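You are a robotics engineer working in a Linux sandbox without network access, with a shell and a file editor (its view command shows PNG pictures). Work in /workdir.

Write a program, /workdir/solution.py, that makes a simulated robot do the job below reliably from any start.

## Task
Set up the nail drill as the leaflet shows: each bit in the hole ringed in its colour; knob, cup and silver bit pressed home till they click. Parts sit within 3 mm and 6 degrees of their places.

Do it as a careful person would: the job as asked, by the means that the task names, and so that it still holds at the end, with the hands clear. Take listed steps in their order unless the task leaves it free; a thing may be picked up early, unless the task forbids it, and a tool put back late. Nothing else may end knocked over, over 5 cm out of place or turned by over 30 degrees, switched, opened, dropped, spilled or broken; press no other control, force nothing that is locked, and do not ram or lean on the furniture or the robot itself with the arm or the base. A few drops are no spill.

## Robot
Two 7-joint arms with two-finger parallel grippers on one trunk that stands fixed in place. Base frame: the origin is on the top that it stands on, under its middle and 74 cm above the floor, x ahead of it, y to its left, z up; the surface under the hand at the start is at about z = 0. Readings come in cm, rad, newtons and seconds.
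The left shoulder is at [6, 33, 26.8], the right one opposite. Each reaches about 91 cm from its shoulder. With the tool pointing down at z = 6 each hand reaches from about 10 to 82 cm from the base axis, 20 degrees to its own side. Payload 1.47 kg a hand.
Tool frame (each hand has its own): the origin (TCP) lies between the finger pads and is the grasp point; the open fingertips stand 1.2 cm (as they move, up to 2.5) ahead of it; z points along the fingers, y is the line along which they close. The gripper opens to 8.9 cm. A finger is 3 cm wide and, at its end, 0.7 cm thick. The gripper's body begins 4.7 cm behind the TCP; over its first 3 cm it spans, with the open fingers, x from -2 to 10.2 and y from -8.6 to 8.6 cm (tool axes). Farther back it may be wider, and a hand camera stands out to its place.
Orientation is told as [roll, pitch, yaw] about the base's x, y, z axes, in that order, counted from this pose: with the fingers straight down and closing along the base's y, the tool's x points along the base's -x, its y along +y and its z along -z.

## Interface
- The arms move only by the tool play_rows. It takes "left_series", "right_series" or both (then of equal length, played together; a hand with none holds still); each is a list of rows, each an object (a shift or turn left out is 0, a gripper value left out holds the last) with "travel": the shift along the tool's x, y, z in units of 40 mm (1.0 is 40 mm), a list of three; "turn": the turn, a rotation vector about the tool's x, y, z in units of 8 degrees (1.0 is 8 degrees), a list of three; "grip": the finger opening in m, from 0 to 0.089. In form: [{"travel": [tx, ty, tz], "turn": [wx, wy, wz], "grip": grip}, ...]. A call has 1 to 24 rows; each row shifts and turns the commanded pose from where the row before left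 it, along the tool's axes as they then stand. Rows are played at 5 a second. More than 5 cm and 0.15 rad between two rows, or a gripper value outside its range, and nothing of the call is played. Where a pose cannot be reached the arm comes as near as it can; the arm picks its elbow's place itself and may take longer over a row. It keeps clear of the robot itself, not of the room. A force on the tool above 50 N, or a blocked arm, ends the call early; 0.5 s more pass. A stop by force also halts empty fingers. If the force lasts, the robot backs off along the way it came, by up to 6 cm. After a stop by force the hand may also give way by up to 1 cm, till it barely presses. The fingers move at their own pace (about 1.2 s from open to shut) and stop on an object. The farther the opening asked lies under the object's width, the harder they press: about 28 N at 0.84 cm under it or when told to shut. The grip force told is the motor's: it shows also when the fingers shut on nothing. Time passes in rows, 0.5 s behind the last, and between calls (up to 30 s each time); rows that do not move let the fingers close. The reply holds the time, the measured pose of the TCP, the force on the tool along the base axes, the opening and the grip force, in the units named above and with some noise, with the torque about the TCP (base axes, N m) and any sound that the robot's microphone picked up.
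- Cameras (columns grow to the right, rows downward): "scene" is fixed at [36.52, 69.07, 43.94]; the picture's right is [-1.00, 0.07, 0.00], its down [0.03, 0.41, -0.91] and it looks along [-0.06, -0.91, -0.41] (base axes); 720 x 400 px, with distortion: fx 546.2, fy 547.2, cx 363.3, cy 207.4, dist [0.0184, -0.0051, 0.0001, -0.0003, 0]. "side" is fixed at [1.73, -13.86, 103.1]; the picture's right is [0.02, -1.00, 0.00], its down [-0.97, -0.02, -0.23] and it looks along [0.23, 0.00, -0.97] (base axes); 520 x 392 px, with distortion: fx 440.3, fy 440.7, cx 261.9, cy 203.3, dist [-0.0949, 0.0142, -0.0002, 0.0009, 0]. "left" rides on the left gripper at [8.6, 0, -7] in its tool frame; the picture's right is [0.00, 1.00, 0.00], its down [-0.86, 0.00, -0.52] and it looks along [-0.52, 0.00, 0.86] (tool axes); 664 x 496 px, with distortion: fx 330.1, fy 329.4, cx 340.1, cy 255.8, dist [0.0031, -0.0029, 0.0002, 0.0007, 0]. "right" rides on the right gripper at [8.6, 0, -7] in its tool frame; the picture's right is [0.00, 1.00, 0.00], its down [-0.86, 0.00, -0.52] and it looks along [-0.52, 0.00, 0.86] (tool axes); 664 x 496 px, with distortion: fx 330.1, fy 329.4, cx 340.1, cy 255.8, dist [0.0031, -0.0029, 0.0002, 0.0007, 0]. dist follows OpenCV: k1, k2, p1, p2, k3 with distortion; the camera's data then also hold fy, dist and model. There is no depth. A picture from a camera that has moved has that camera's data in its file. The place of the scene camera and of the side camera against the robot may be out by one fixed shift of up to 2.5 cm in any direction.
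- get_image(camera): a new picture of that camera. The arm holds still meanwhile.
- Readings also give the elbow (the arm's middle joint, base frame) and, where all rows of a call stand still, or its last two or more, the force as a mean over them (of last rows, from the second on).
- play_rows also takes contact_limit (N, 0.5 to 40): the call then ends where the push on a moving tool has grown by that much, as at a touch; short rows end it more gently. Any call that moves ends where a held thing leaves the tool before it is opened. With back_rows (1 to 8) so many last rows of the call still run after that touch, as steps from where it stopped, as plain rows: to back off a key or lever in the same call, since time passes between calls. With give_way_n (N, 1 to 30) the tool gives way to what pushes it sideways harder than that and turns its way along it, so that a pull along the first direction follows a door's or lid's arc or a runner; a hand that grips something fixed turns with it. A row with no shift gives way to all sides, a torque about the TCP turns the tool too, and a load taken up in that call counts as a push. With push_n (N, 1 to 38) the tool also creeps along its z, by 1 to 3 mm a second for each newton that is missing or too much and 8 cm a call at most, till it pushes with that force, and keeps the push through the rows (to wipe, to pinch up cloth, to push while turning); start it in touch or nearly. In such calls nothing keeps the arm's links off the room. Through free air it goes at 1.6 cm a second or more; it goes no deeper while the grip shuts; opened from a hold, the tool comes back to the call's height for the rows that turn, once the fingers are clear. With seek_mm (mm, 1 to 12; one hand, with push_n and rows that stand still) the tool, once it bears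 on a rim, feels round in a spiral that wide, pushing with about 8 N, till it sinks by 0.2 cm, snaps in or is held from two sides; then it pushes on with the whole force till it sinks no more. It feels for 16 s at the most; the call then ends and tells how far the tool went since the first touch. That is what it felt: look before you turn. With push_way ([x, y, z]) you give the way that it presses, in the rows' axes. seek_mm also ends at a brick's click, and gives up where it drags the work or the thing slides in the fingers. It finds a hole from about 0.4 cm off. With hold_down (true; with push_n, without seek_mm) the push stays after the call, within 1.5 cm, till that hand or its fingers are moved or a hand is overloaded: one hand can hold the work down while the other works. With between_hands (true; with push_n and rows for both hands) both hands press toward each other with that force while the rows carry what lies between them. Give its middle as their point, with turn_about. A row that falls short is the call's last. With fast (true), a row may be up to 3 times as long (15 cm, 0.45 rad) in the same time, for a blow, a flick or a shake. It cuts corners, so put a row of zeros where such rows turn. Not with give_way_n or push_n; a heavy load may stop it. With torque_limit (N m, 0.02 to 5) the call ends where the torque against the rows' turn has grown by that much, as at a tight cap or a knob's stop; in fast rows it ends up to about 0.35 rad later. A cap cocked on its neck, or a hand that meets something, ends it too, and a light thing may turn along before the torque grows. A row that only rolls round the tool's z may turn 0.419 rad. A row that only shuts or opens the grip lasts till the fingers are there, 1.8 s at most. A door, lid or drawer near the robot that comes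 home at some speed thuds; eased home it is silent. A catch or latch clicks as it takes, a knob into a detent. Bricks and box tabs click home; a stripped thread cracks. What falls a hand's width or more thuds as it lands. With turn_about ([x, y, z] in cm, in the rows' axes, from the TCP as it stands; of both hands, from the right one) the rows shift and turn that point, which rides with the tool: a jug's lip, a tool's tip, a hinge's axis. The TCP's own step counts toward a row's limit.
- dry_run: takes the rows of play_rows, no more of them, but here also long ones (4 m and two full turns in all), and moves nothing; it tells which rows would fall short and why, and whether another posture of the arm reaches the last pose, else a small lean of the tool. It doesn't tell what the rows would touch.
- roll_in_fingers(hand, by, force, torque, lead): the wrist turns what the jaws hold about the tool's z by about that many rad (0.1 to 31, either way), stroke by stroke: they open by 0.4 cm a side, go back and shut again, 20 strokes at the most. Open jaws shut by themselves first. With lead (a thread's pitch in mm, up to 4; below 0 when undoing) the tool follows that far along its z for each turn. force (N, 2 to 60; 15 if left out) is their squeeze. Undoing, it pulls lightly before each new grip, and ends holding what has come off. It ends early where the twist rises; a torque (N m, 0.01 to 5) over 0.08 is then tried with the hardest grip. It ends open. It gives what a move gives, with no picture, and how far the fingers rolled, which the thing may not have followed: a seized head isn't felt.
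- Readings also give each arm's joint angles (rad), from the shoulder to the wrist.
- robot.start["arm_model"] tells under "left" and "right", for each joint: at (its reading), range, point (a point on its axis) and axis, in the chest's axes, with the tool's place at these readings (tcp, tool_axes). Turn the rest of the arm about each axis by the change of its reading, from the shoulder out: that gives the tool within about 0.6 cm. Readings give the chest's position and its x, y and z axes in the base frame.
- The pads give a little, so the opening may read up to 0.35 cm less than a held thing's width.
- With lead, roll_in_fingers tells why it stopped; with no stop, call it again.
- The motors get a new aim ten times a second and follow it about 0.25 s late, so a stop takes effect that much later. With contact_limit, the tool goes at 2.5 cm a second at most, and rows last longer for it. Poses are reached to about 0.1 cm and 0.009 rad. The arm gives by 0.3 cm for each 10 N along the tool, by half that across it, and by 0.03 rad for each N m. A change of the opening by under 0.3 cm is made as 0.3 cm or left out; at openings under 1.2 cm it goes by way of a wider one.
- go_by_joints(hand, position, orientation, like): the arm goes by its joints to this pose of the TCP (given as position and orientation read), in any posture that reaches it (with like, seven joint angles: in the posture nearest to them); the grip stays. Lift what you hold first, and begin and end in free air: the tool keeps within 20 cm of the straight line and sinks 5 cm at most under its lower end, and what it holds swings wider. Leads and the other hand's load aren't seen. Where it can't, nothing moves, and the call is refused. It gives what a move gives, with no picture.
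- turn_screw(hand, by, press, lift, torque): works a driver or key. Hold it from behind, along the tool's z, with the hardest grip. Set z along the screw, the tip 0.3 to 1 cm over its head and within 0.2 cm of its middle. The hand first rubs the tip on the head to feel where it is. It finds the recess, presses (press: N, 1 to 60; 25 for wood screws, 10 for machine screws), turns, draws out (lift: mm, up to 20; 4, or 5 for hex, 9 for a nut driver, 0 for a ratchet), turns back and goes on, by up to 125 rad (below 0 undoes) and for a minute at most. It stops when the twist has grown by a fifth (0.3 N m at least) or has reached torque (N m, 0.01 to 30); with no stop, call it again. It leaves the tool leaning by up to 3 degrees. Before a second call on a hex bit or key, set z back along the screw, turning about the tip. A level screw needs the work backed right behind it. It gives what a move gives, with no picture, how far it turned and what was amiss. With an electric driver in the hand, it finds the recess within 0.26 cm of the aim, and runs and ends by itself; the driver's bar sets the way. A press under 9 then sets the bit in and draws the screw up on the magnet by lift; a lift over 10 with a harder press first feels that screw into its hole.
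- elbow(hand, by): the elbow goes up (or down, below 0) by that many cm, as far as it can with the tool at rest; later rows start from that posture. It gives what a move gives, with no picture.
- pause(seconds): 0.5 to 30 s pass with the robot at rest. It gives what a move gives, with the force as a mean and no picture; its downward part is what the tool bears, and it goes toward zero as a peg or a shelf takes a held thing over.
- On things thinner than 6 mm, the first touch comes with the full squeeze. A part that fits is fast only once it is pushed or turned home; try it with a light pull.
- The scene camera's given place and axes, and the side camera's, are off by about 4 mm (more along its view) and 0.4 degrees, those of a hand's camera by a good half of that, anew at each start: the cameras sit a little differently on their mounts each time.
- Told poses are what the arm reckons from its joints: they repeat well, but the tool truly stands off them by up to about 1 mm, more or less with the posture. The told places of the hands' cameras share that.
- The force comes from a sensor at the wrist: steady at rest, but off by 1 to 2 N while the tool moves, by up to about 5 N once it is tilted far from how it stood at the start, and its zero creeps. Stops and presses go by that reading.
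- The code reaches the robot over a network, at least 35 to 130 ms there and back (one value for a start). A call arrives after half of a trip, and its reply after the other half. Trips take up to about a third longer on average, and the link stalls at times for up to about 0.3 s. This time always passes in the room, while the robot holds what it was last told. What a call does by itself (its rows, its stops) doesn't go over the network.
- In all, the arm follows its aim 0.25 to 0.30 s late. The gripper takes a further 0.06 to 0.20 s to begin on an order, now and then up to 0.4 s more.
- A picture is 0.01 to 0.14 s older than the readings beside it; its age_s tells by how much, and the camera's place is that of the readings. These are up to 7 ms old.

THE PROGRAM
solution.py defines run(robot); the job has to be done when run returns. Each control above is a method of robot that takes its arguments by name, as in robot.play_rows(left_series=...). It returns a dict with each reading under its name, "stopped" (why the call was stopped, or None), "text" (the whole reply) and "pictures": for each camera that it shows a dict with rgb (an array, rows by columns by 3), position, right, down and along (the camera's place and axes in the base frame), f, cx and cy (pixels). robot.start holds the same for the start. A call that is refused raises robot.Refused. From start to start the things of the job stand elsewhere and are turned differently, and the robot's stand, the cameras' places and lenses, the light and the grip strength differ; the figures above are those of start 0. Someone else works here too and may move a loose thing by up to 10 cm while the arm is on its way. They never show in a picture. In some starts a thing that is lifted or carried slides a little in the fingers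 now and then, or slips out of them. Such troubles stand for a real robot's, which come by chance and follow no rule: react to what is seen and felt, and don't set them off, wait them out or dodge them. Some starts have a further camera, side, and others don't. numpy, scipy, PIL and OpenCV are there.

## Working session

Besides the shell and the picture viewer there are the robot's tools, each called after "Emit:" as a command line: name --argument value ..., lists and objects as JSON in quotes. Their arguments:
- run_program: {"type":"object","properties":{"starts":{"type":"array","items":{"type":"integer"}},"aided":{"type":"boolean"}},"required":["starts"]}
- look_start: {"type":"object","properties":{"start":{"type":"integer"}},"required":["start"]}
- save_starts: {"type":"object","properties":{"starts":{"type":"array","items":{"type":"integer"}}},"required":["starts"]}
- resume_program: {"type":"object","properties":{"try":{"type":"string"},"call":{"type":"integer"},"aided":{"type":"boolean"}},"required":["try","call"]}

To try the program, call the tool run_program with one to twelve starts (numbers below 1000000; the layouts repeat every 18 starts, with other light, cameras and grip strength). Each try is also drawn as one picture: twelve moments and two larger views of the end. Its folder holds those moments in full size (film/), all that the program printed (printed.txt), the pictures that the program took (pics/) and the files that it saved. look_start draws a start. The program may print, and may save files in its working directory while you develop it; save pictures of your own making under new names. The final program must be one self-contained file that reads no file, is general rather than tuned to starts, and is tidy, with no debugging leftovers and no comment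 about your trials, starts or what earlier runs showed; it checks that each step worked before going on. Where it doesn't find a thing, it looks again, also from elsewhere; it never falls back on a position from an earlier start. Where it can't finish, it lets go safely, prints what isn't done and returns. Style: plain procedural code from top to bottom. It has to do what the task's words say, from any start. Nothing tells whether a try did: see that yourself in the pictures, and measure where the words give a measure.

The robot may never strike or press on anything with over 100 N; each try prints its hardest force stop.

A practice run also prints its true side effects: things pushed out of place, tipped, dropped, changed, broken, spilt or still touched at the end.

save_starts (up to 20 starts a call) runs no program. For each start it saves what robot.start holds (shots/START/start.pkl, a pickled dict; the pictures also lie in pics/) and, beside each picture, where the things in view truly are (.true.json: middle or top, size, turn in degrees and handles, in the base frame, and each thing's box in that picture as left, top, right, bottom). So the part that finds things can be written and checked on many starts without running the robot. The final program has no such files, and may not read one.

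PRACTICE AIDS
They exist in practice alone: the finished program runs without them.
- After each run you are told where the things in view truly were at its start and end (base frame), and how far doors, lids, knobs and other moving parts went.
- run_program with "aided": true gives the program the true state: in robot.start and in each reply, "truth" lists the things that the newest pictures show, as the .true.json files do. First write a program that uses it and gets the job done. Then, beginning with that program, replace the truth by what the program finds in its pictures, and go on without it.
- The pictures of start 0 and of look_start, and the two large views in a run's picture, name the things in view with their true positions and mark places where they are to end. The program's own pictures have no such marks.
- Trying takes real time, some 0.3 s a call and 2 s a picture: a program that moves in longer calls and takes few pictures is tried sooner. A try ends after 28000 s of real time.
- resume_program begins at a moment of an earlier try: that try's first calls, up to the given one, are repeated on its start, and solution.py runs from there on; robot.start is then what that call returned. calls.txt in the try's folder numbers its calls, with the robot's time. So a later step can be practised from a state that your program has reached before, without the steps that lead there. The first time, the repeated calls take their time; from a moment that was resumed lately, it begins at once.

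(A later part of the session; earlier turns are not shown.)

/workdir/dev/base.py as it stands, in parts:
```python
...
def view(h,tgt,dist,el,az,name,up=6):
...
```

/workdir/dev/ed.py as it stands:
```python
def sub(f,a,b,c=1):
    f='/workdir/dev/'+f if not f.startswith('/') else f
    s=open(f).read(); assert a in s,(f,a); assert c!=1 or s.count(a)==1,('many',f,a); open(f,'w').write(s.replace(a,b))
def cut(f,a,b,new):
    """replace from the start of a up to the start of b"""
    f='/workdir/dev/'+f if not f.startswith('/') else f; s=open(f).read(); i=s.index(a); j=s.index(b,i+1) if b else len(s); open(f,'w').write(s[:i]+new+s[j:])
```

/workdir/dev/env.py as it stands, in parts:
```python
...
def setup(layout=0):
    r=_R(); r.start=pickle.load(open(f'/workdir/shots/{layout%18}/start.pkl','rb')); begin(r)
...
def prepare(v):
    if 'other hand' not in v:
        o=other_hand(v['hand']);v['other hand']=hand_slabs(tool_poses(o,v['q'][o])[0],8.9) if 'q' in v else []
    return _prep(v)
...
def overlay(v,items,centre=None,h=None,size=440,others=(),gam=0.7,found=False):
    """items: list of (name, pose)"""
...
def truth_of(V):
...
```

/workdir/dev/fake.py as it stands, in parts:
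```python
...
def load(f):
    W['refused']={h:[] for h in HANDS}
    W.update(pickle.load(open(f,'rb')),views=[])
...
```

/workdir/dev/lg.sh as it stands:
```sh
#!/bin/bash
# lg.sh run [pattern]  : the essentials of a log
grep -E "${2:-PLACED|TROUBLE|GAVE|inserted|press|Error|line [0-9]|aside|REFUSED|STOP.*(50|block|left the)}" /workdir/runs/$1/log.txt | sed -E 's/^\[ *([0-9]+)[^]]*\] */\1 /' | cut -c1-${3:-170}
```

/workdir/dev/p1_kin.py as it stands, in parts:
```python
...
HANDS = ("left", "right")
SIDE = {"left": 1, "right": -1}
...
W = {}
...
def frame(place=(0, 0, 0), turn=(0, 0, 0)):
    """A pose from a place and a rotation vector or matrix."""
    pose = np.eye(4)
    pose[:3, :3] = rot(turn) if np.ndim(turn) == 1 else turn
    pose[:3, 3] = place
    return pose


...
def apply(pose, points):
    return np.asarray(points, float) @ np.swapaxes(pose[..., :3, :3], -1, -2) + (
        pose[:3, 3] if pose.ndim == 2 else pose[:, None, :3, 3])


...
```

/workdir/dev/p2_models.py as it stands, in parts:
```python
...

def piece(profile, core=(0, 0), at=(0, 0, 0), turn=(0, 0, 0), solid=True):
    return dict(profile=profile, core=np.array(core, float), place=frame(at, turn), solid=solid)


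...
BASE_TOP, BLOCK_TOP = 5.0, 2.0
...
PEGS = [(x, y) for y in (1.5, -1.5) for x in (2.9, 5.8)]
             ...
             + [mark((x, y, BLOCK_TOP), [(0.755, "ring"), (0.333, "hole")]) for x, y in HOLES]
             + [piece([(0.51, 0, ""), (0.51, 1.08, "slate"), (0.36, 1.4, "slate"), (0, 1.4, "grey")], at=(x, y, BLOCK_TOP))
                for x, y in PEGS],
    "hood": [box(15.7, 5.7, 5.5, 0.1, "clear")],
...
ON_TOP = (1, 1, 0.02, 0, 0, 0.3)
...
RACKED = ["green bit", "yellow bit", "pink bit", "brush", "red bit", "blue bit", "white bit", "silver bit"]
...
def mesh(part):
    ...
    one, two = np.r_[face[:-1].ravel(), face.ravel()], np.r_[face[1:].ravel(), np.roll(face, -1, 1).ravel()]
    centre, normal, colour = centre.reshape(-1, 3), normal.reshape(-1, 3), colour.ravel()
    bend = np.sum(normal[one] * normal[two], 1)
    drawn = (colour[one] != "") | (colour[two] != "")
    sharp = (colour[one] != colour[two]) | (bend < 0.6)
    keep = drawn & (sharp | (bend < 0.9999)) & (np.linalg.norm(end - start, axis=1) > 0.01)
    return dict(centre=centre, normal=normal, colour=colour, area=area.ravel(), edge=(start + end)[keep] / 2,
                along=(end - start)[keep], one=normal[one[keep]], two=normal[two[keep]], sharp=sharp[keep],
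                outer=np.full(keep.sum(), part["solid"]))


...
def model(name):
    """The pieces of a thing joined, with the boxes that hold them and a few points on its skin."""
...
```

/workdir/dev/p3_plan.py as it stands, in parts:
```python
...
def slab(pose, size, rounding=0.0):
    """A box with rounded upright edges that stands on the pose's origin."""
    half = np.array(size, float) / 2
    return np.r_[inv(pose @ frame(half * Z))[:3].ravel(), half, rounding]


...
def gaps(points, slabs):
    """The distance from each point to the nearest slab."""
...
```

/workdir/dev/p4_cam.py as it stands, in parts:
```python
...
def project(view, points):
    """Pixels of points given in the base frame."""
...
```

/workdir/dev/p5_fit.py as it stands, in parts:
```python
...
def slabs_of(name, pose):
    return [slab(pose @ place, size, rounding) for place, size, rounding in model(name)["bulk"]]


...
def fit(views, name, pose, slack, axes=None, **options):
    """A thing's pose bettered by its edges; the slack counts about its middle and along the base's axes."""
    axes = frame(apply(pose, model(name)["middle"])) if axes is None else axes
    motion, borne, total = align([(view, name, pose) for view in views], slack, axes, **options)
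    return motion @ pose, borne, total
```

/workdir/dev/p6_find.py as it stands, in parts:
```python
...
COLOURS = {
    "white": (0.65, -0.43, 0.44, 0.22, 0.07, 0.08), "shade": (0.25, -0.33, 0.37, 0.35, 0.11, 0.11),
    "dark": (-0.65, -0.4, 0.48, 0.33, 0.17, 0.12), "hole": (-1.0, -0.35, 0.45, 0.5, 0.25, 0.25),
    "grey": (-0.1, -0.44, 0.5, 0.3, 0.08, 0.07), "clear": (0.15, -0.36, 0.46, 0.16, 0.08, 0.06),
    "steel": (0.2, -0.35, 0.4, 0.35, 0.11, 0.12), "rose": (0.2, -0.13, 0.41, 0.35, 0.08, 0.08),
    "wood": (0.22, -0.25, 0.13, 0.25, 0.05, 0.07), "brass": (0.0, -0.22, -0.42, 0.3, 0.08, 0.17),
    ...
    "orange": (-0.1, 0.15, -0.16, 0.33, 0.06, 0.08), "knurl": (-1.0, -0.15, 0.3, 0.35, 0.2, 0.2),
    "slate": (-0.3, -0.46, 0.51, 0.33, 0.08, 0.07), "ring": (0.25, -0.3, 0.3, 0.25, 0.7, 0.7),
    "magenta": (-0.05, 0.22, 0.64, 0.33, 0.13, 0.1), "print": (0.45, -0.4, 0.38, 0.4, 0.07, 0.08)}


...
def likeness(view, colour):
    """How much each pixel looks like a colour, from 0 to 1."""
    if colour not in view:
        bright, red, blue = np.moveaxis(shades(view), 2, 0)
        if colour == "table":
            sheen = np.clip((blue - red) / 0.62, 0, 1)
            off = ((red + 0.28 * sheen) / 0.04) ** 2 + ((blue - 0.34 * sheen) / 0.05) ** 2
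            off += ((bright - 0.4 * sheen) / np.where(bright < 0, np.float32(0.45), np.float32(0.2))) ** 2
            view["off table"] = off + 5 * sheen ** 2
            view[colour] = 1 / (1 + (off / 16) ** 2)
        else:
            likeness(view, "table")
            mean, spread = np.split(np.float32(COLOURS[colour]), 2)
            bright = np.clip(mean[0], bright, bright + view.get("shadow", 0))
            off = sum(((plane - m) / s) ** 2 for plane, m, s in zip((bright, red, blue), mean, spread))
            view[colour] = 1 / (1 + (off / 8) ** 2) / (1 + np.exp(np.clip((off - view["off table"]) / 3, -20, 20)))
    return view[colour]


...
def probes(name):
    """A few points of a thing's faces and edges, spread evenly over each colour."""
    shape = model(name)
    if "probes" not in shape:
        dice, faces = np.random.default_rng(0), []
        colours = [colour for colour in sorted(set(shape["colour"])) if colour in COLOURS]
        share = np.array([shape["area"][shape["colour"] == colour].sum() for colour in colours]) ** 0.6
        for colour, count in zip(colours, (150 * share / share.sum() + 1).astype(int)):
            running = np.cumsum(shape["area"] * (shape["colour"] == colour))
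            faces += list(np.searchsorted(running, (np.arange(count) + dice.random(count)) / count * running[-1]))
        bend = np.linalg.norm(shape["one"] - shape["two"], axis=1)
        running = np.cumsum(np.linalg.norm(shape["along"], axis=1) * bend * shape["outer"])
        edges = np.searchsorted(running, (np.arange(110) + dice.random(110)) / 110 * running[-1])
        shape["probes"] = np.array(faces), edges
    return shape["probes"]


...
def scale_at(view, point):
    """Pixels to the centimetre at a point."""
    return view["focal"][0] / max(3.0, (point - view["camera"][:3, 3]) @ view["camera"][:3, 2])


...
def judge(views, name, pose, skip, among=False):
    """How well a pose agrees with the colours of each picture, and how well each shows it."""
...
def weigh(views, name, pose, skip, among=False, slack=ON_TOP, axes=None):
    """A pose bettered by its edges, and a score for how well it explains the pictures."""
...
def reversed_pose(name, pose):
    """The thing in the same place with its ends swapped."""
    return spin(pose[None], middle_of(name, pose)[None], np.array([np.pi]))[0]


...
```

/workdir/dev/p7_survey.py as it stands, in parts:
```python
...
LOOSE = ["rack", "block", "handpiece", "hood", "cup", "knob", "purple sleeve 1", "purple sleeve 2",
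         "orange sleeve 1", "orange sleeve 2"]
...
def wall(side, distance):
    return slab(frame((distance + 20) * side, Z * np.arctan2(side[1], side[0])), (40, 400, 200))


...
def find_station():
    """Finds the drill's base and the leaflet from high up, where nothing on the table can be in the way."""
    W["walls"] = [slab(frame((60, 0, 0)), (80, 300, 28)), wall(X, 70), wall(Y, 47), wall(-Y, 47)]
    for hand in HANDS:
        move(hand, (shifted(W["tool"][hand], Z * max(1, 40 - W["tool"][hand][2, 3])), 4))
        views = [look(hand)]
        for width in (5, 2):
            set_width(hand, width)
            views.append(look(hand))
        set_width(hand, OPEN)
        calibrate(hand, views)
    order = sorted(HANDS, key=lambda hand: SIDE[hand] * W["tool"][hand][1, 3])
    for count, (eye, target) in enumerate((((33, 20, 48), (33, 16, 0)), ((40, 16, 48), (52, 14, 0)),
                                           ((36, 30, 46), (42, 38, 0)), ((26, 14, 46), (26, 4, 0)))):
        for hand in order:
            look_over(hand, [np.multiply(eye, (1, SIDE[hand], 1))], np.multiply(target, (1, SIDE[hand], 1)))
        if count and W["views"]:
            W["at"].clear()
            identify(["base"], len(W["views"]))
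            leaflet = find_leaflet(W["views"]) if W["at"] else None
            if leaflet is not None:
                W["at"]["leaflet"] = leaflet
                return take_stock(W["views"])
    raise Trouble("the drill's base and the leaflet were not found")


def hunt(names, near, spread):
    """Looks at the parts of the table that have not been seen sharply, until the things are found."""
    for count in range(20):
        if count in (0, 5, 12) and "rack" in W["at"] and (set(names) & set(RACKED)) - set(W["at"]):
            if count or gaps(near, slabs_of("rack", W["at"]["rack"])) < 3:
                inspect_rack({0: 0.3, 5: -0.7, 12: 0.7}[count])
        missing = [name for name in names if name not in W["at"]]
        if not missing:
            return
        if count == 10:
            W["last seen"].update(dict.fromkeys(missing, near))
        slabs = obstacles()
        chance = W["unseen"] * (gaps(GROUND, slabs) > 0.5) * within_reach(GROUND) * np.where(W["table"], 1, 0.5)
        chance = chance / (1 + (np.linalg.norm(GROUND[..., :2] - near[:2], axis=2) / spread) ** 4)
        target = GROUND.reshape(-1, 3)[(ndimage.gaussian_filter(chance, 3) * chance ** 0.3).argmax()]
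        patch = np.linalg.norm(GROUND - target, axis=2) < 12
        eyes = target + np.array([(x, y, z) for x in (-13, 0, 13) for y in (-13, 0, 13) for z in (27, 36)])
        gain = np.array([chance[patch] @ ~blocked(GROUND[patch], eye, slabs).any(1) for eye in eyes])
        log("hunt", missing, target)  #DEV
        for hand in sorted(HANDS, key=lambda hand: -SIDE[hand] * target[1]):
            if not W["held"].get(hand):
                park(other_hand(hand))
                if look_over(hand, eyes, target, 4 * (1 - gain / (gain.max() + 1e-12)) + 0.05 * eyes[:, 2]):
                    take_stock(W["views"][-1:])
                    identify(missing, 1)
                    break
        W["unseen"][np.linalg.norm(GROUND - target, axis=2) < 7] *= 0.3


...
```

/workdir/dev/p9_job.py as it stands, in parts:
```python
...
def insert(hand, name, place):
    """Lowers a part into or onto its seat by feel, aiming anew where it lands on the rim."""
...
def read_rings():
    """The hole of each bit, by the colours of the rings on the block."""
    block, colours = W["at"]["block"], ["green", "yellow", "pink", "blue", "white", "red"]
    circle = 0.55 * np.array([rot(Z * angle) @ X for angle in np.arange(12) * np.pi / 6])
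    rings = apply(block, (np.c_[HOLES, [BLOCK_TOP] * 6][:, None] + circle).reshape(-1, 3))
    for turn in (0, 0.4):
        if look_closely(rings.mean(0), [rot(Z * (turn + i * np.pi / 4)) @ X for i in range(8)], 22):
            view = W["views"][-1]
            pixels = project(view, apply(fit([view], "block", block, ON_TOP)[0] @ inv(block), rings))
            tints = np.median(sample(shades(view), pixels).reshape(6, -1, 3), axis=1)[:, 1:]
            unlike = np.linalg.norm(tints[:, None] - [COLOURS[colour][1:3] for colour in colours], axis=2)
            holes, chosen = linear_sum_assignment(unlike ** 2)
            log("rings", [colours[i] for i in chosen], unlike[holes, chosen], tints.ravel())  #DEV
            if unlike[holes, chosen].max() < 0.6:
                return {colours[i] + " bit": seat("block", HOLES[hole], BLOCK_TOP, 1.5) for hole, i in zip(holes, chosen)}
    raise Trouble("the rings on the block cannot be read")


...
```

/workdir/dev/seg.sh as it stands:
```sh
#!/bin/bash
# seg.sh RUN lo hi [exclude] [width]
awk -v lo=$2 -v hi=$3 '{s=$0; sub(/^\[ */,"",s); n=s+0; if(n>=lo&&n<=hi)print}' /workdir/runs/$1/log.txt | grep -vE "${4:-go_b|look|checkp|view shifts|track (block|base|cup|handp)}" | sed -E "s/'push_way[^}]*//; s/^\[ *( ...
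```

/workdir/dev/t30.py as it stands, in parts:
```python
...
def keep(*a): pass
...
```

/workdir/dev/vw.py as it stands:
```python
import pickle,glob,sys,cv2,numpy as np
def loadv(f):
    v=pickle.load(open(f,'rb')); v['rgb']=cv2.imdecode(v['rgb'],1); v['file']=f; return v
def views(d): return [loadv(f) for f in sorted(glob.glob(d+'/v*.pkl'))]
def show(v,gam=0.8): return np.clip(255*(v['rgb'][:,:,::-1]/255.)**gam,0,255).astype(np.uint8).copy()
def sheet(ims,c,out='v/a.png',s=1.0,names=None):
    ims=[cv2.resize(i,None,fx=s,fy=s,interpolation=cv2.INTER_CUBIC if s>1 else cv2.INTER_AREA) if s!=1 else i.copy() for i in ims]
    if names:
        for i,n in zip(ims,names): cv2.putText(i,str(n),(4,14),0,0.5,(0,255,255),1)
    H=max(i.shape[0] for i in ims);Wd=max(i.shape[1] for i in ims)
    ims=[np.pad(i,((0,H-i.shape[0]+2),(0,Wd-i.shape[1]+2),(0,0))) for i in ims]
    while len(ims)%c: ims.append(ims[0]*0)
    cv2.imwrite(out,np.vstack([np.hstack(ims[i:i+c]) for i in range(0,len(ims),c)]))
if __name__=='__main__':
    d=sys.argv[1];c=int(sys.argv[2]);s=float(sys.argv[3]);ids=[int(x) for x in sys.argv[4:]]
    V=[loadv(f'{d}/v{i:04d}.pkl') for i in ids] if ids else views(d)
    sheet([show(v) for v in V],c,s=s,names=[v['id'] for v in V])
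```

```bash
cd /workdir && grep -h "reach" runs/019_start3/log.txt | head -3 | cut -c1-500; dev/lg.sh 019_start6 "left the|plan |TROUBLE" 200 | tail -12; dev/seg.sh 019_start6 0 9999 "zzz" 170 | grep -n -B7 "STOP.*left the" | cut -c1-200 | head -40
```

```text
[ 333  534.4   847 cpu 102]     play r 9 {'contact_limit': 6} [33.95, 22.63, 11.2] F [-0.1, -0.5, 0.5] w 1.27 g 28.2   ['right hand out of reach, approached as far as the arm can: row 1 (row 1: the arm is stretched; short by 0.3 cm and 0.035 rad)']
[ 336  537.4   854 cpu 104]     play r 9 {'contact_limit': 6} [33.86, 22.56, 11.37] F [-0.1, -0.3, 0.3] w 1.27 g 28.0   ['right hand out of reach, approached as far as the arm can: row 1 (row 1: the arm is stretched; short by 0.3 cm and 0.035 rad)']
[ 343  549.0   881 cpu 106]     play r 6  [33.49, 21.71, 9.94] F [0.0, -0.8, 0.4] w 1.27 g 27.4   ['right hand out of reach, approached as far as the arm can: row 2 (row 2: the arm is stretched; short by 0.5 cm and 0.0 rad)']
515 plan cup right 3.9 [-1.26  0.    4.09] z[ 0.91  0.   -0.41] yaw180.0
559 plan handpiece right 1.0 [-1.93  0.    6.85] z[ 0.85  0.   -0.53] yaw0.0
589 plan silver bit right 0.3 [-0.    0.    5.24] z[ 0.  0. -1.] yaw180.0
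602 go_b r 0  [38.83, 15.05, 10.3] F [1.0, -0.6, 0.5] w 0.0 g 23.2  dq2.55 q[0.9 0.5 0.  1.7 0.1 0.9 2.5] STOP stopped (right hand): the held thing left the tool; the commanded pose is now the measure
602 TROUBLE the right arm was stopped on its way: stopped (right hand): the held thing left the tool; the commanded pose is now the measured one
608 plan silver bit left 2.9 [-2.3  0.   3.7] z[0.98 0.   0.21] yaw180.0
611 plan silver bit left 2.3 [-2.16  0.    3.88] z[ 0.97  0.   -0.24] yaw0.0
614 TROUBLE the silver bit is not where it was
628 plan silver bit left 0.1 [-0.    0.    5.24] z[ 0.  0. -1.] yaw180.0
635 go_b l 0  [40.94, 6.9, 14.38] F [-3.5, -5.3, 4.2] w 0.0 g 21.0  dq1.15 q[ 0.6 -0.   0.1  2.4 -0.   0.8 -0.3] STOP stopped (left hand): the held thing left the tool; the commanded pose is now the m
635 TROUBLE the left arm was stopped on its way: stopped (left hand): the held thing left the tool; the commanded pose is now the measured one
641 plan silver bit right 2.1 [-2.2   0.    3.47] z[1.   0.   0.04] yaw180.0
1125-597 rack silver bit [0.43]
1126-597 recheck silver bit 0.43 [38.25 15.33  0.59] z[ 0.   -0.04  1.  ] yaw88.5 -> [38.2  15.25  0.6 ] z[ 0.06 -0.02  1.  ] yaw88.4
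1127-598 play r 1  [38.63, 15.14, 9.23] F [1.1, -0.8, 0.8] w 2.27 g 0.0   
1128-599 play r 9 {cl: 5} [38.55, 15.14, 5.82] F [1.2, -0.4, 0.9] w 2.27 g 0.1   
1129-599 pick landing [ 0.06 -0.02 -0.01]
1130-600 play r 1  [38.52, 15.15, 5.83] F [0.6, -0.2, 0.9] w 0.68 g 27.4   
1131-601 play r 6  [38.83, 15.06, 10.33] F [1.1, -0.7, 0.8] w 0.0 g 5.4   
1132:602 go_b r 0  [38.83, 15.05, 10.3] F [1.0, -0.6, 0.5] w 0.0 g 23.2  dq2.55 q[0.9 0.5 0.  1.7 0.1 0.9 2.5] STOP stopped (right hand): the held thing left the tool; the com
--
1177-630 rack silver bit [0.36]
1178-630 recheck silver bit 0.36 [38.31 15.53  0.58] z[-0.04 -0.01  1.  ] yaw88.3 -> [38.28 15.41  0.58] z[-0.05  0.02  1.  ] yaw88.2
1179-631 play l 1  [37.79, 15.65, 9.16] F [0.4, 0.8, 0.9] w 2.31 g 0.0   
1180-632 play l 9 {cl: 5} [38.09, 15.52, 5.8] F [0.1, 0.7, 0.9] w 2.31 g 0.0   
1181-632 pick landing [ 0.06 -0.01 -0.02]
1182-633 play l 1  [38.09, 15.52, 5.79] F [0.0, 0.5, 0.9] w 0.68 g 27.8   
1183-634 play l 6  [37.9, 15.59, 10.31] F [0.3, 0.5, 0.6] w 0.68 g 27.3   
1184:635 go_b l 0  [40.94, 6.9, 14.38] F [-3.5, -5.3, 4.2] w 0.0 g 21.0  dq1.15 q[ 0.6 -0.   0.1  2.4 -0.   0.8 -0.3] STOP stopped (left hand): the held thing left the tool; t
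```

```bash
cd /workdir && cat > dev/t31.py <<'E'
exec(open('/workdir/dev/env.py').read())
ALL={}
for L in range(18):
    V=[dict(truth=json.load(open(f))['things']) for f in glob.glob(f'/workdir/shots/{L}/pics/*.true.json')]
    T=truth_of(V); ALL[L]=T
    miss=[n for n in LOOSE+RACKED+['base','leaflet'] if n not in T]
    print(L,len(T),'missing',miss)
pickle.dump(ALL,open('/workdir/dev/layouts0.pkl','wb'))
E
python dev/t31.py; grep -o "nail drill base[^}]*" runs/019_start1/*.txt | head -2; ls runs/019_start1 | grep -v pkl; python dev/t27.py
```

```text
0 16 missing ['rack', 'silver bit', 'base', 'leaflet']
1 16 missing ['rack', 'blue bit', 'base', 'leaflet']
2 16 missing ['rack', 'purple sleeve 2', 'orange sleeve 2', 'base', 'leaflet']
3 16 missing ['rack', 'silver bit', 'base', 'leaflet']
4 16 missing ['rack', 'silver bit', 'base', 'leaflet']
5 16 missing ['rack', 'silver bit', 'base', 'leaflet']
6 16 missing ['rack', 'blue bit', 'base', 'leaflet']
7 16 missing ['rack', 'silver bit', 'base', 'leaflet']
8 16 missing ['rack', 'silver bit', 'base', 'leaflet']
9 16 missing ['rack', 'silver bit', 'base', 'leaflet']
10 16 missing ['rack', 'silver bit', 'base', 'leaflet']
11 16 missing ['rack', 'silver bit', 'base', 'leaflet']
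12 16 missing ['rack', 'silver bit', 'base', 'leaflet']
13 16 missing ['rack', 'silver bit', 'base', 'leaflet']
14 16 missing ['rack', 'silver bit', 'base', 'leaflet']
15 16 missing ['rack', 'silver bit', 'base', 'leaflet']
16 16 missing ['rack', 'silver bit', 'base', 'leaflet']
17 16 missing ['rack', 'silver bit', 'base', 'leaflet']
calls.txt
film
film.png
log.txt
pics
printed.txt
solution.py
[[-3.054 -2.025 -3.054 -0.052 -3.054 -1.658 -3.054]
 [ 3.054  2.059  3.054  3.159  3.054  3.107  3.054]]
013_start0/ l 977 0.3 [ 1.18 -0.98  0.14  2.61 -1.67 -0.77  0.27] [ 15.4  10.3  -4.8   0.5 -10.    0.9  47.3]
013_start0/ l 975 0.2 [ 1.08 -0.99  0.15  2.6  -1.78 -0.93  0.41] [15.4 10.5 -4.7  0.6 -9.6  2.9 45. ]
014_start0/ r 4 0.7 [ 1.24 -0.51 -0.28  2.69  1.39 -0.05  1.04] [17.6 20.2 22.4  0.5 37.2 -1.2 27.2]
014_start0/ r 2 0.6 [ 0.76 -0.62 -0.65  2.72  1.1   0.01  1.26] [ 16.7  19.4  24.6   0.4  50.7 -30.7  26.5]
014_start0/ r 2 0.6 [ 0.88  0.37 -0.11  1.72 -1.5   0.09  1.55] [25.  27.8 33.4  1.4 52.9 20.8 29.7]
019_start2/ l 80 0.0 [-0.63  0.53 -0.79  2.6  -2.58 -1.08 -0.33] [ 3.4 22.4 -0.3  0.5 14.6 39.6  7.3]
019_start2/ l 2 0.6 [ 0.64 -0.26  0.04  2.7  -1.43  0.24  1.72] [17.3 22.6 20.6  0.5 38.1  5.3 15.7]
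019_start2/ l 2 0.6 [ 0.74 -1.04 -0.9   2.83  1.16 -0.51  1.81] [13.5 16.3 21.8  0.3 45.2 49.4 26.5]
019_start2/ l 3 0.4 [ 1.22 -0.03 -0.45  1.98  1.51 -0.26  0.29] [21.8 22.5 35.2  1.2 58.5  1.4 43.1]
019_start2/ r 2 0.6 [ 0.74  0.14  0.26  2.61 -0.18 -0.61  0.05] [18.9 20.7 17.7  0.5 32.1 14.6 19.7]
019_start3/ l 1 0.5 [ 0.92 -1.71  0.5   1.4  -0.35  1.4   1.96] [ 25.6  24.2  28.7   0.3 -26.9  45.8  73.3]
019_start3/ l 1 0.3 [ 0.8  -1.49  0.45  1.46 -0.29  1.49  1.94] [ 25.6  26.5  17.1   0.5 -15.8  32.8  76.6]
019_start4/ r 2 0.6 [ 0.78 -0.62 -0.68  2.64  1.03 -0.08  2.56] [ 19.   22.1  27.2   0.5  53.5 -34.2  31.1]
019_start4/ l 2 0.5 [ 2.77 -1.47  0.23  2.22  0.11  1.53 -1.37] [17.1 26.3 21.   0.3 -9.  37.1 53.7]
019_start4/ r 2 0.5 [-0.01  0.05 -0.05  2.2  -1.33 -0.33 -0.33] [ 22.1  29.7  36.1   1.   63.5 -21.7  30. ]
019_start6/ l 30 0.0 [ 1.54 -0.8  -0.75  3.04  2.39 -0.74  0.35] [ 2.6 13.1  1.8  0.1 18.4 26.4  7.2]
019_start6/ l 2 0.6 [ 0.65 -0.16 -0.14  2.64 -1.32 -0.29 -0.61] [19.  26.1 21.6  0.5 37.2 -0.7 19.8]
019_start6/ l 1 0.7 [ 0.85 -0.16 -0.05  2.61 -0.98  0.09 -1.27] [19.9 22.4 16.1  0.5 35.3 -3.7 17.6]
019_start6/ r 48 0.0 [ 1.72 -1.2  -1.46  2.77  2.36 -1.15 -1.45] [  4.3  17.9   0.5   0.4  16.5 -28.8   7.6]
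019_start6/ r 2 0.7 [ 0.95 -0.5  -0.41  2.66  1.33 -0.03  0.87] [ 18.5  20.9  26.4   0.5  48.  -15.2  27.3]
1506 40 [[1.0, 2.6, -6.1, 0.1], [2.8, 5.9, -0.6, 0.2], [3.5, 9.1, 1.0, 0.3], [5.5, 12.0, 2.9, 0.4]]
```

```bash
cd /workdir && dev/lg.sh 019_start3 "cup" 200 | head -8; ls runs/019_start3/c0*.pkl | tail -3; cat > dev/t32.py <<'E'
exec(open('/workdir/dev/env.py').read())
fs=sorted(glob.glob('/workdir/runs/019_start3/v*.pkl'))
best=[]
for f in fs[6:22]:
    v=prepare(loadv(f)); p=np.array([8.6,3,2]); u=project(v,p)
    if np.all(np.abs(u-v['centre'])<v['centre']-30): best.append((scale_at(v,p),v,u))
best.sort(key=lambda b:-b[0])
ims=[]
for s,v,u in best[:3]:
    ims.append(overlay(v,[('cup',pickle.load(open(sorted(glob.glob('/workdir/runs/019_start3/c0*.pkl'))[0],'rb'))['at']['cup'])],centre=u,h=s*12))
sheet(ims,3)
E
python dev/t32.py
```

```text
21 found cup 0.49 [10.49  3.75  1.8 ] z[-0.91 -0.41  0.  ] yaw-66.1
564 plan cup left inf [-1.19  0.    2.41] z[0.71 0.   0.71] yaw0.0
564 TROUBLE there is no way to take the cup
564 plan cup left inf [-1.19  0.    2.41] z[0.71 0.   0.71] yaw0.0
564 TROUBLE there is no way to take the cup
564 plan cup left inf [-1.19  0.    2.41] z[0.71 0.   0.71] yaw0.0
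564 TROUBLE there is no way to take the cup
564 hunt ['cup'] [14.   4.   0.5]
runs/019_start3/c0530.pkl
runs/019_start3/c0564.pkl
runs/019_start3/c0636.pkl
```

View /workdir/v/a.png

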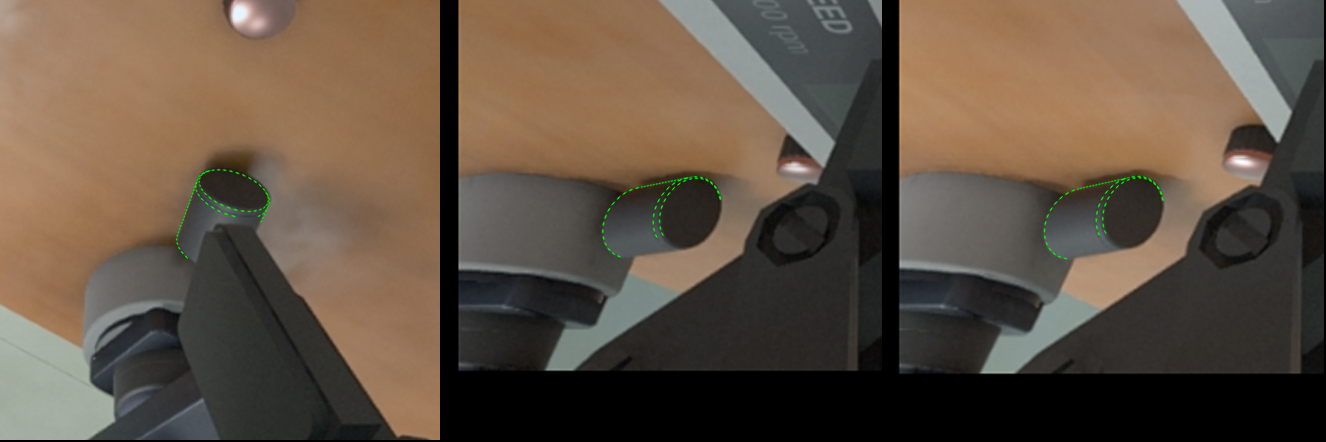

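```bash
cd /workdir && cat > /tmp/e1.py <<'E'
import sys; sys.path.insert(0,'/workdir/dev')
from ed import *
# 1 side walls
sub('p7_survey.py','''    W["walls"] = [slab(frame((60, 0, 0)), (80, 300, 28)), wall(X, 70), wall(Y, 47), wall(-Y, 47)]
''','''    W["walls"] = [slab(frame((60, 0, 0)), (80, 300, 28)), wall(X, 70)]
    W["walls"] += [wall(SIDE[hand] * Y, 47) for hand in HANDS if SIDE[hand] * W["tool"][hand][1, 3] < 37]
''')
sub('p7_survey.py','''gaps(near, slabs_of("rack", W["at"]["rack"])) < 3''','''gaps(near * (1, 1, 0), slabs_of("rack", W["at"]["rack"])) < 3''')
# 2 rings
sub('p6_find.py','''"slate": (-0.3, -0.46, 0.51, 0.33, 0.08, 0.07), "ring": (0.25, -0.3, 0.3, 0.25, 0.7, 0.7),
    "magenta": (-0.05, 0.22, 0.64, 0.33, 0.13, 0.1), "print": (0.45, -0.4, 0.38, 0.4, 0.07, 0.08)}
''','''"slate": (-0.3, -0.46, 0.51, 0.33, 0.08, 0.07), "magenta": (-0.05, 0.22, 0.64, 0.33, 0.13, 0.1),
    "print": (0.45, -0.4, 0.38, 0.4, 0.07, 0.08)}
RINGS = ["green", "yellow", "pink", "blue", "white", "red"]
''')
sub('p6_find.py','''            view[colour] = 1 / (1 + (off / 16) ** 2)
        else:
''','''            view[colour] = 1 / (1 + (off / 16) ** 2)
        elif colour == "ring":
            view[colour] = np.max([likeness(view, one) for one in RINGS], 0)
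        else:
''')
sub('p6_find.py','''if colour in COLOURS]''','''if colour in COLOURS or colour == "ring"]''')
sub('p9_job.py','''    block, colours = W["at"]["block"], ["green", "yellow", "pink", "blue", "white", "red"]
''','''    block, colours = W["at"]["block"], RINGS
''')
E
python /tmp/e1.py; cat > dev/t33.py <<'E'
exec(open('/workdir/dev/env.py').read())
# block direction margins over all views with truth
import random
for d in sorted(glob.glob('/workdir/runs/019_start[2-6]'))+sorted(glob.glob('/workdir/runs/008_start*')):
    fs=sorted(glob.glob(d+'/v*.pkl'))[6:20]; out=[]
    L=int(d.split('start')[1])%18; T=pickle.load(open('/workdir/dev/layouts0.pkl','rb'))[L]; setup(L)
    for f in fs:
        v=prepare(loadv(f)); W['at']={}
        if v['held']: break
        p=T['block']; s,w=judge([v],'block',p,('block',))
        if w[0]>0.25:
            a=weigh([v],'block',p,('block',))[0]; b=weigh([v],'block',reversed_pose('block',p),('block',))[0]
            out.append(f"{a:.2f}/{b:.2f}({scale_at(v,p[:3,3]):.0f})")
    print(d[-10:],' '.join(out))
E
python dev/t33.py
```

```text
019_start2 0.49/0.27(9) 0.03/0.04(18) 0.04/0.03(16)
019_start3 0.69/0.40(11) 0.74/0.27(19) 0.49/0.28(9) 0.40/0.28(8) 0.74/0.32(21)
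019_start4 0.53/0.37(7) 0.47/0.17(9) 0.43/0.30(9) 0.71/0.30(19)
019_start5 0.48/0.38(7) 0.30/0.21(7) 0.46/0.42(19)
019_start6 0.40/0.32(7) 0.36/0.27(7) 0.47/0.35(18)
08_start19 0.57/0.38(8)
08_start20 0.54/0.35(7)
08_start21 0.55/0.39(8) 0.54/0.39(8)
08_start22 0.51/0.42(7)
08_start23 0.45/0.39(7)
08_start24 0.52/0.33(7)
08_start25 0.45/0.43(7)
08_start26 0.53/0.37(8)
08_start27 0.58/0.33(7)
08_start28 0.46/0.35(7)
08_start29 0.28/0.42(8) 0.43/0.39(7)
08_start31 0.47/0.34(7)
```

```bash
cd /workdir && cat > dev/t34.py <<'E'
exec(open('/workdir/dev/env.py').read())
ims=[]
for d,lo in (('019_start5',15),('019_start6',15),('008_start29',7.4),('008_start25',6)):
    d='/workdir/runs/'+d
    fs=sorted(glob.glob(d+'/v*.pkl'))[6:20]
    L=int(d.split('start')[1])%18; T=pickle.load(open('/workdir/dev/layouts0.pkl','rb'))[L]; setup(L)
    for f in fs:
        v=prepare(loadv(f)); W['at']={}
        p=T['block']; s,w=judge([v],'block',p,('block',))
        if w[0]>0.25 and scale_at(v,p[:3,3])>lo:
            a,q=weigh([v],'block',p,('block',))
            print(d[-10:],a,judge([v],'block',q,('block',)),fit([v],'block',q,ON_TOP)[1:],judge([v],'block',reversed_pose('block',q),('block',)))
            ims.append(overlay(v,[('block',q)],size=400)); 
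            k=dict(v); k['rgb']=(255*np.dstack([likeness(v,'ring'),likeness(v,'slate'),likeness(v,'table')*0.4])**1.4).astype(np.uint8)
            u=project(v,apply(q,model('block')['skin']))
            ims.append(overlay(k,[],centre=(u.min(0)+u.max(0))/2,h=np.ptp(u,axis=0).max()*0.62,size=400))
            break
sheet(ims,4)
E
python dev/t34.py
```

```text
019_start5 0.46400849288599383 (array([0.488]), array([15.508])) (np.float64(0.9515376674222212), np.float64(1585.220645361098)) (array([0.647]), array([15.218]))
019_start6 0.47431626742591154 (array([0.484]), array([16.723])) (np.float64(0.9826735145380318), np.float64(1547.962173952354)) (array([0.564]), array([16.723]))
08_start29 0.2849662217393185 (array([0.53]), array([0.351])) (np.float64(0.9753747780052359), np.float64(587.3501432039723)) (array([0.635]), array([0.454]))
08_start25 0.4490379002048863 (array([0.52]), array([0.8])) (np.float64(0.9653050637712244), np.float64(850.6476604176512)) (array([0.592]), array([0.8]))
```

View /workdir/v/a.png

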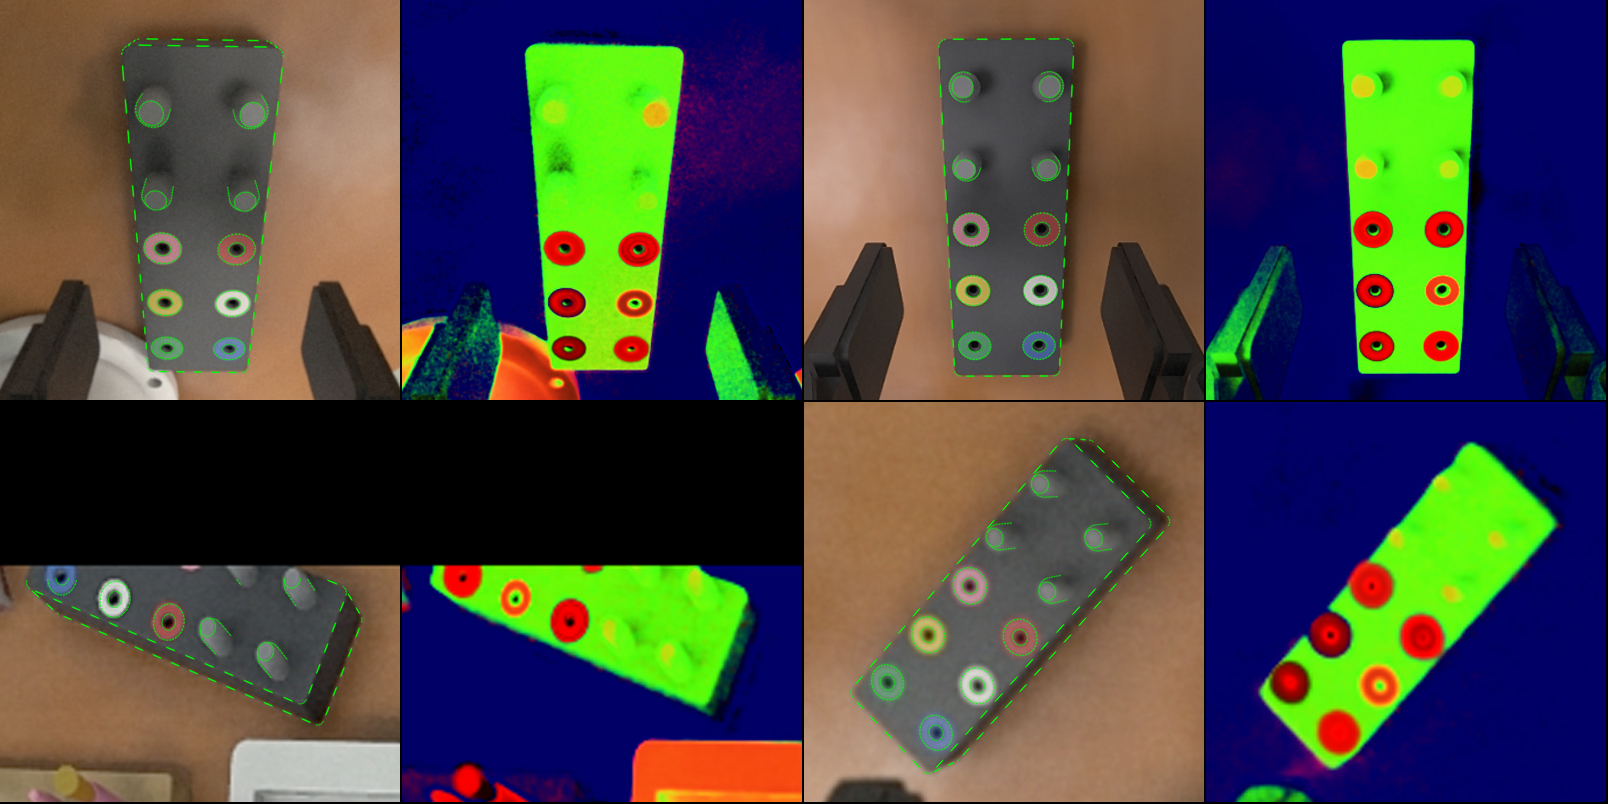

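```bash
cd /workdir && cat > /tmp/e2.py <<'E'
import sys; sys.path.insert(0,'/workdir/dev')
from ed import *
sub('p2_models.py','''def piece(profile, core=(0, 0), at=(0, 0, 0), turn=(0, 0, 0), solid=True):
    return dict(profile=profile, core=np.array(core, float), place=frame(at, turn), solid=solid)''','''def piece(profile, core=(0, 0), at=(0, 0, 0), turn=(0, 0, 0), solid=True, outer=True):
    return dict(profile=profile, core=np.array(core, float), place=frame(at, turn), solid=solid, outer=solid and outer)''')
sub('p2_models.py','''outer=np.full(keep.sum(), part["solid"]))''','''outer=np.full(keep.sum(), part["outer"]))''')
sub('p2_models.py','''(0, 1.4, "grey")], at=(x, y, BLOCK_TOP))
                for x, y in PEGS],''','''(0, 1.4, "grey")],
                      at=(x, y, BLOCK_TOP), outer=False) for x, y in PEGS],''')
E
python /tmp/e2.py; python dev/t33.py
```

```text
019_start2 0.49/0.29(9) 0.03/0.04(18) 0.04/0.03(16)
019_start3 0.74/0.49(11) 0.75/0.33(19) 0.52/0.32(9) 0.47/0.30(8) 0.77/0.38(21)
019_start4 0.60/0.43(7) 0.47/0.22(9) 0.48/0.32(9) 0.75/0.42(19)
019_start5 0.55/0.40(7) 0.32/0.20(7) 0.68/0.43(19)
019_start6 0.54/0.37(7) 0.39/0.27(7) 0.76/0.40(18)
08_start19 0.62/0.46(8)
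08_start20 0.56/0.42(7)
08_start21 0.66/0.46(8) 0.65/0.46(8)
08_start22 0.64/0.46(7)
08_start23 0.57/0.44(7)
08_start24 0.53/0.39(7)
08_start25 0.61/0.46(7)
08_start26 0.63/0.43(8)
08_start27 0.59/0.41(7)
08_start28 0.54/0.40(7)
08_start29 0.40/0.42(8) 0.55/0.44(7)
08_start31 0.57/0.42(7)
```

```bash
cd /workdir && grep -c "outer" dev/p2_models.py && grep -n "RINGS" dev/p*.py | cut -c1-120 && grep -n 'wall(SIDE' dev/p7_survey.py | cut -c1-120; dev/lg.sh 019_start2 "found block|recheck block|review" 200 | head -5
```

```text
4
dev/p6_find.py:18:RINGS = ["green", "yellow", "pink", "blue", "white", "red"]
dev/p6_find.py:48:            view[colour] = np.max([likeness(view, one) for one in RINGS], 0)
dev/p9_job.py:374:    block, colours = W["at"]["block"], RINGS
100:    W["walls"] += [wall(SIDE[hand] * Y, 47) for hand in HANDS if SIDE[hand] * W["tool"][hand][1, 3] < 37]
31 found block 0.5 [13.56 63.65  0.  ] z[0. 0. 1.] yaw97.4
34 recheck block 0.54 [13.56 63.65  0.  ] z[0. 0. 1.] yaw97.4 -> [16.49 68.07  0.03] z[0. 0. 1.] yaw97.1
36 recheck block 0.57 [16.49 68.07  0.03] z[0. 0. 1.] yaw97.1 -> [16.49 68.04  0.01] z[0. 0. 1.] yaw97.2
234 review rack [0.78] [4.52] [33.23 53.34  0.05] z[0. 0. 1.] yaw-93.1 -> [33.25 53.37  0.03] z[0. 0. 1.] yaw-93.2
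262 review rack [0.57] [4.26] [33.25 53.37  0.03] z[0. 0. 1.] yaw-93.2 -> [33.26 53.23 -0.  ] z[0. 0. 1.] yaw-93.1
```

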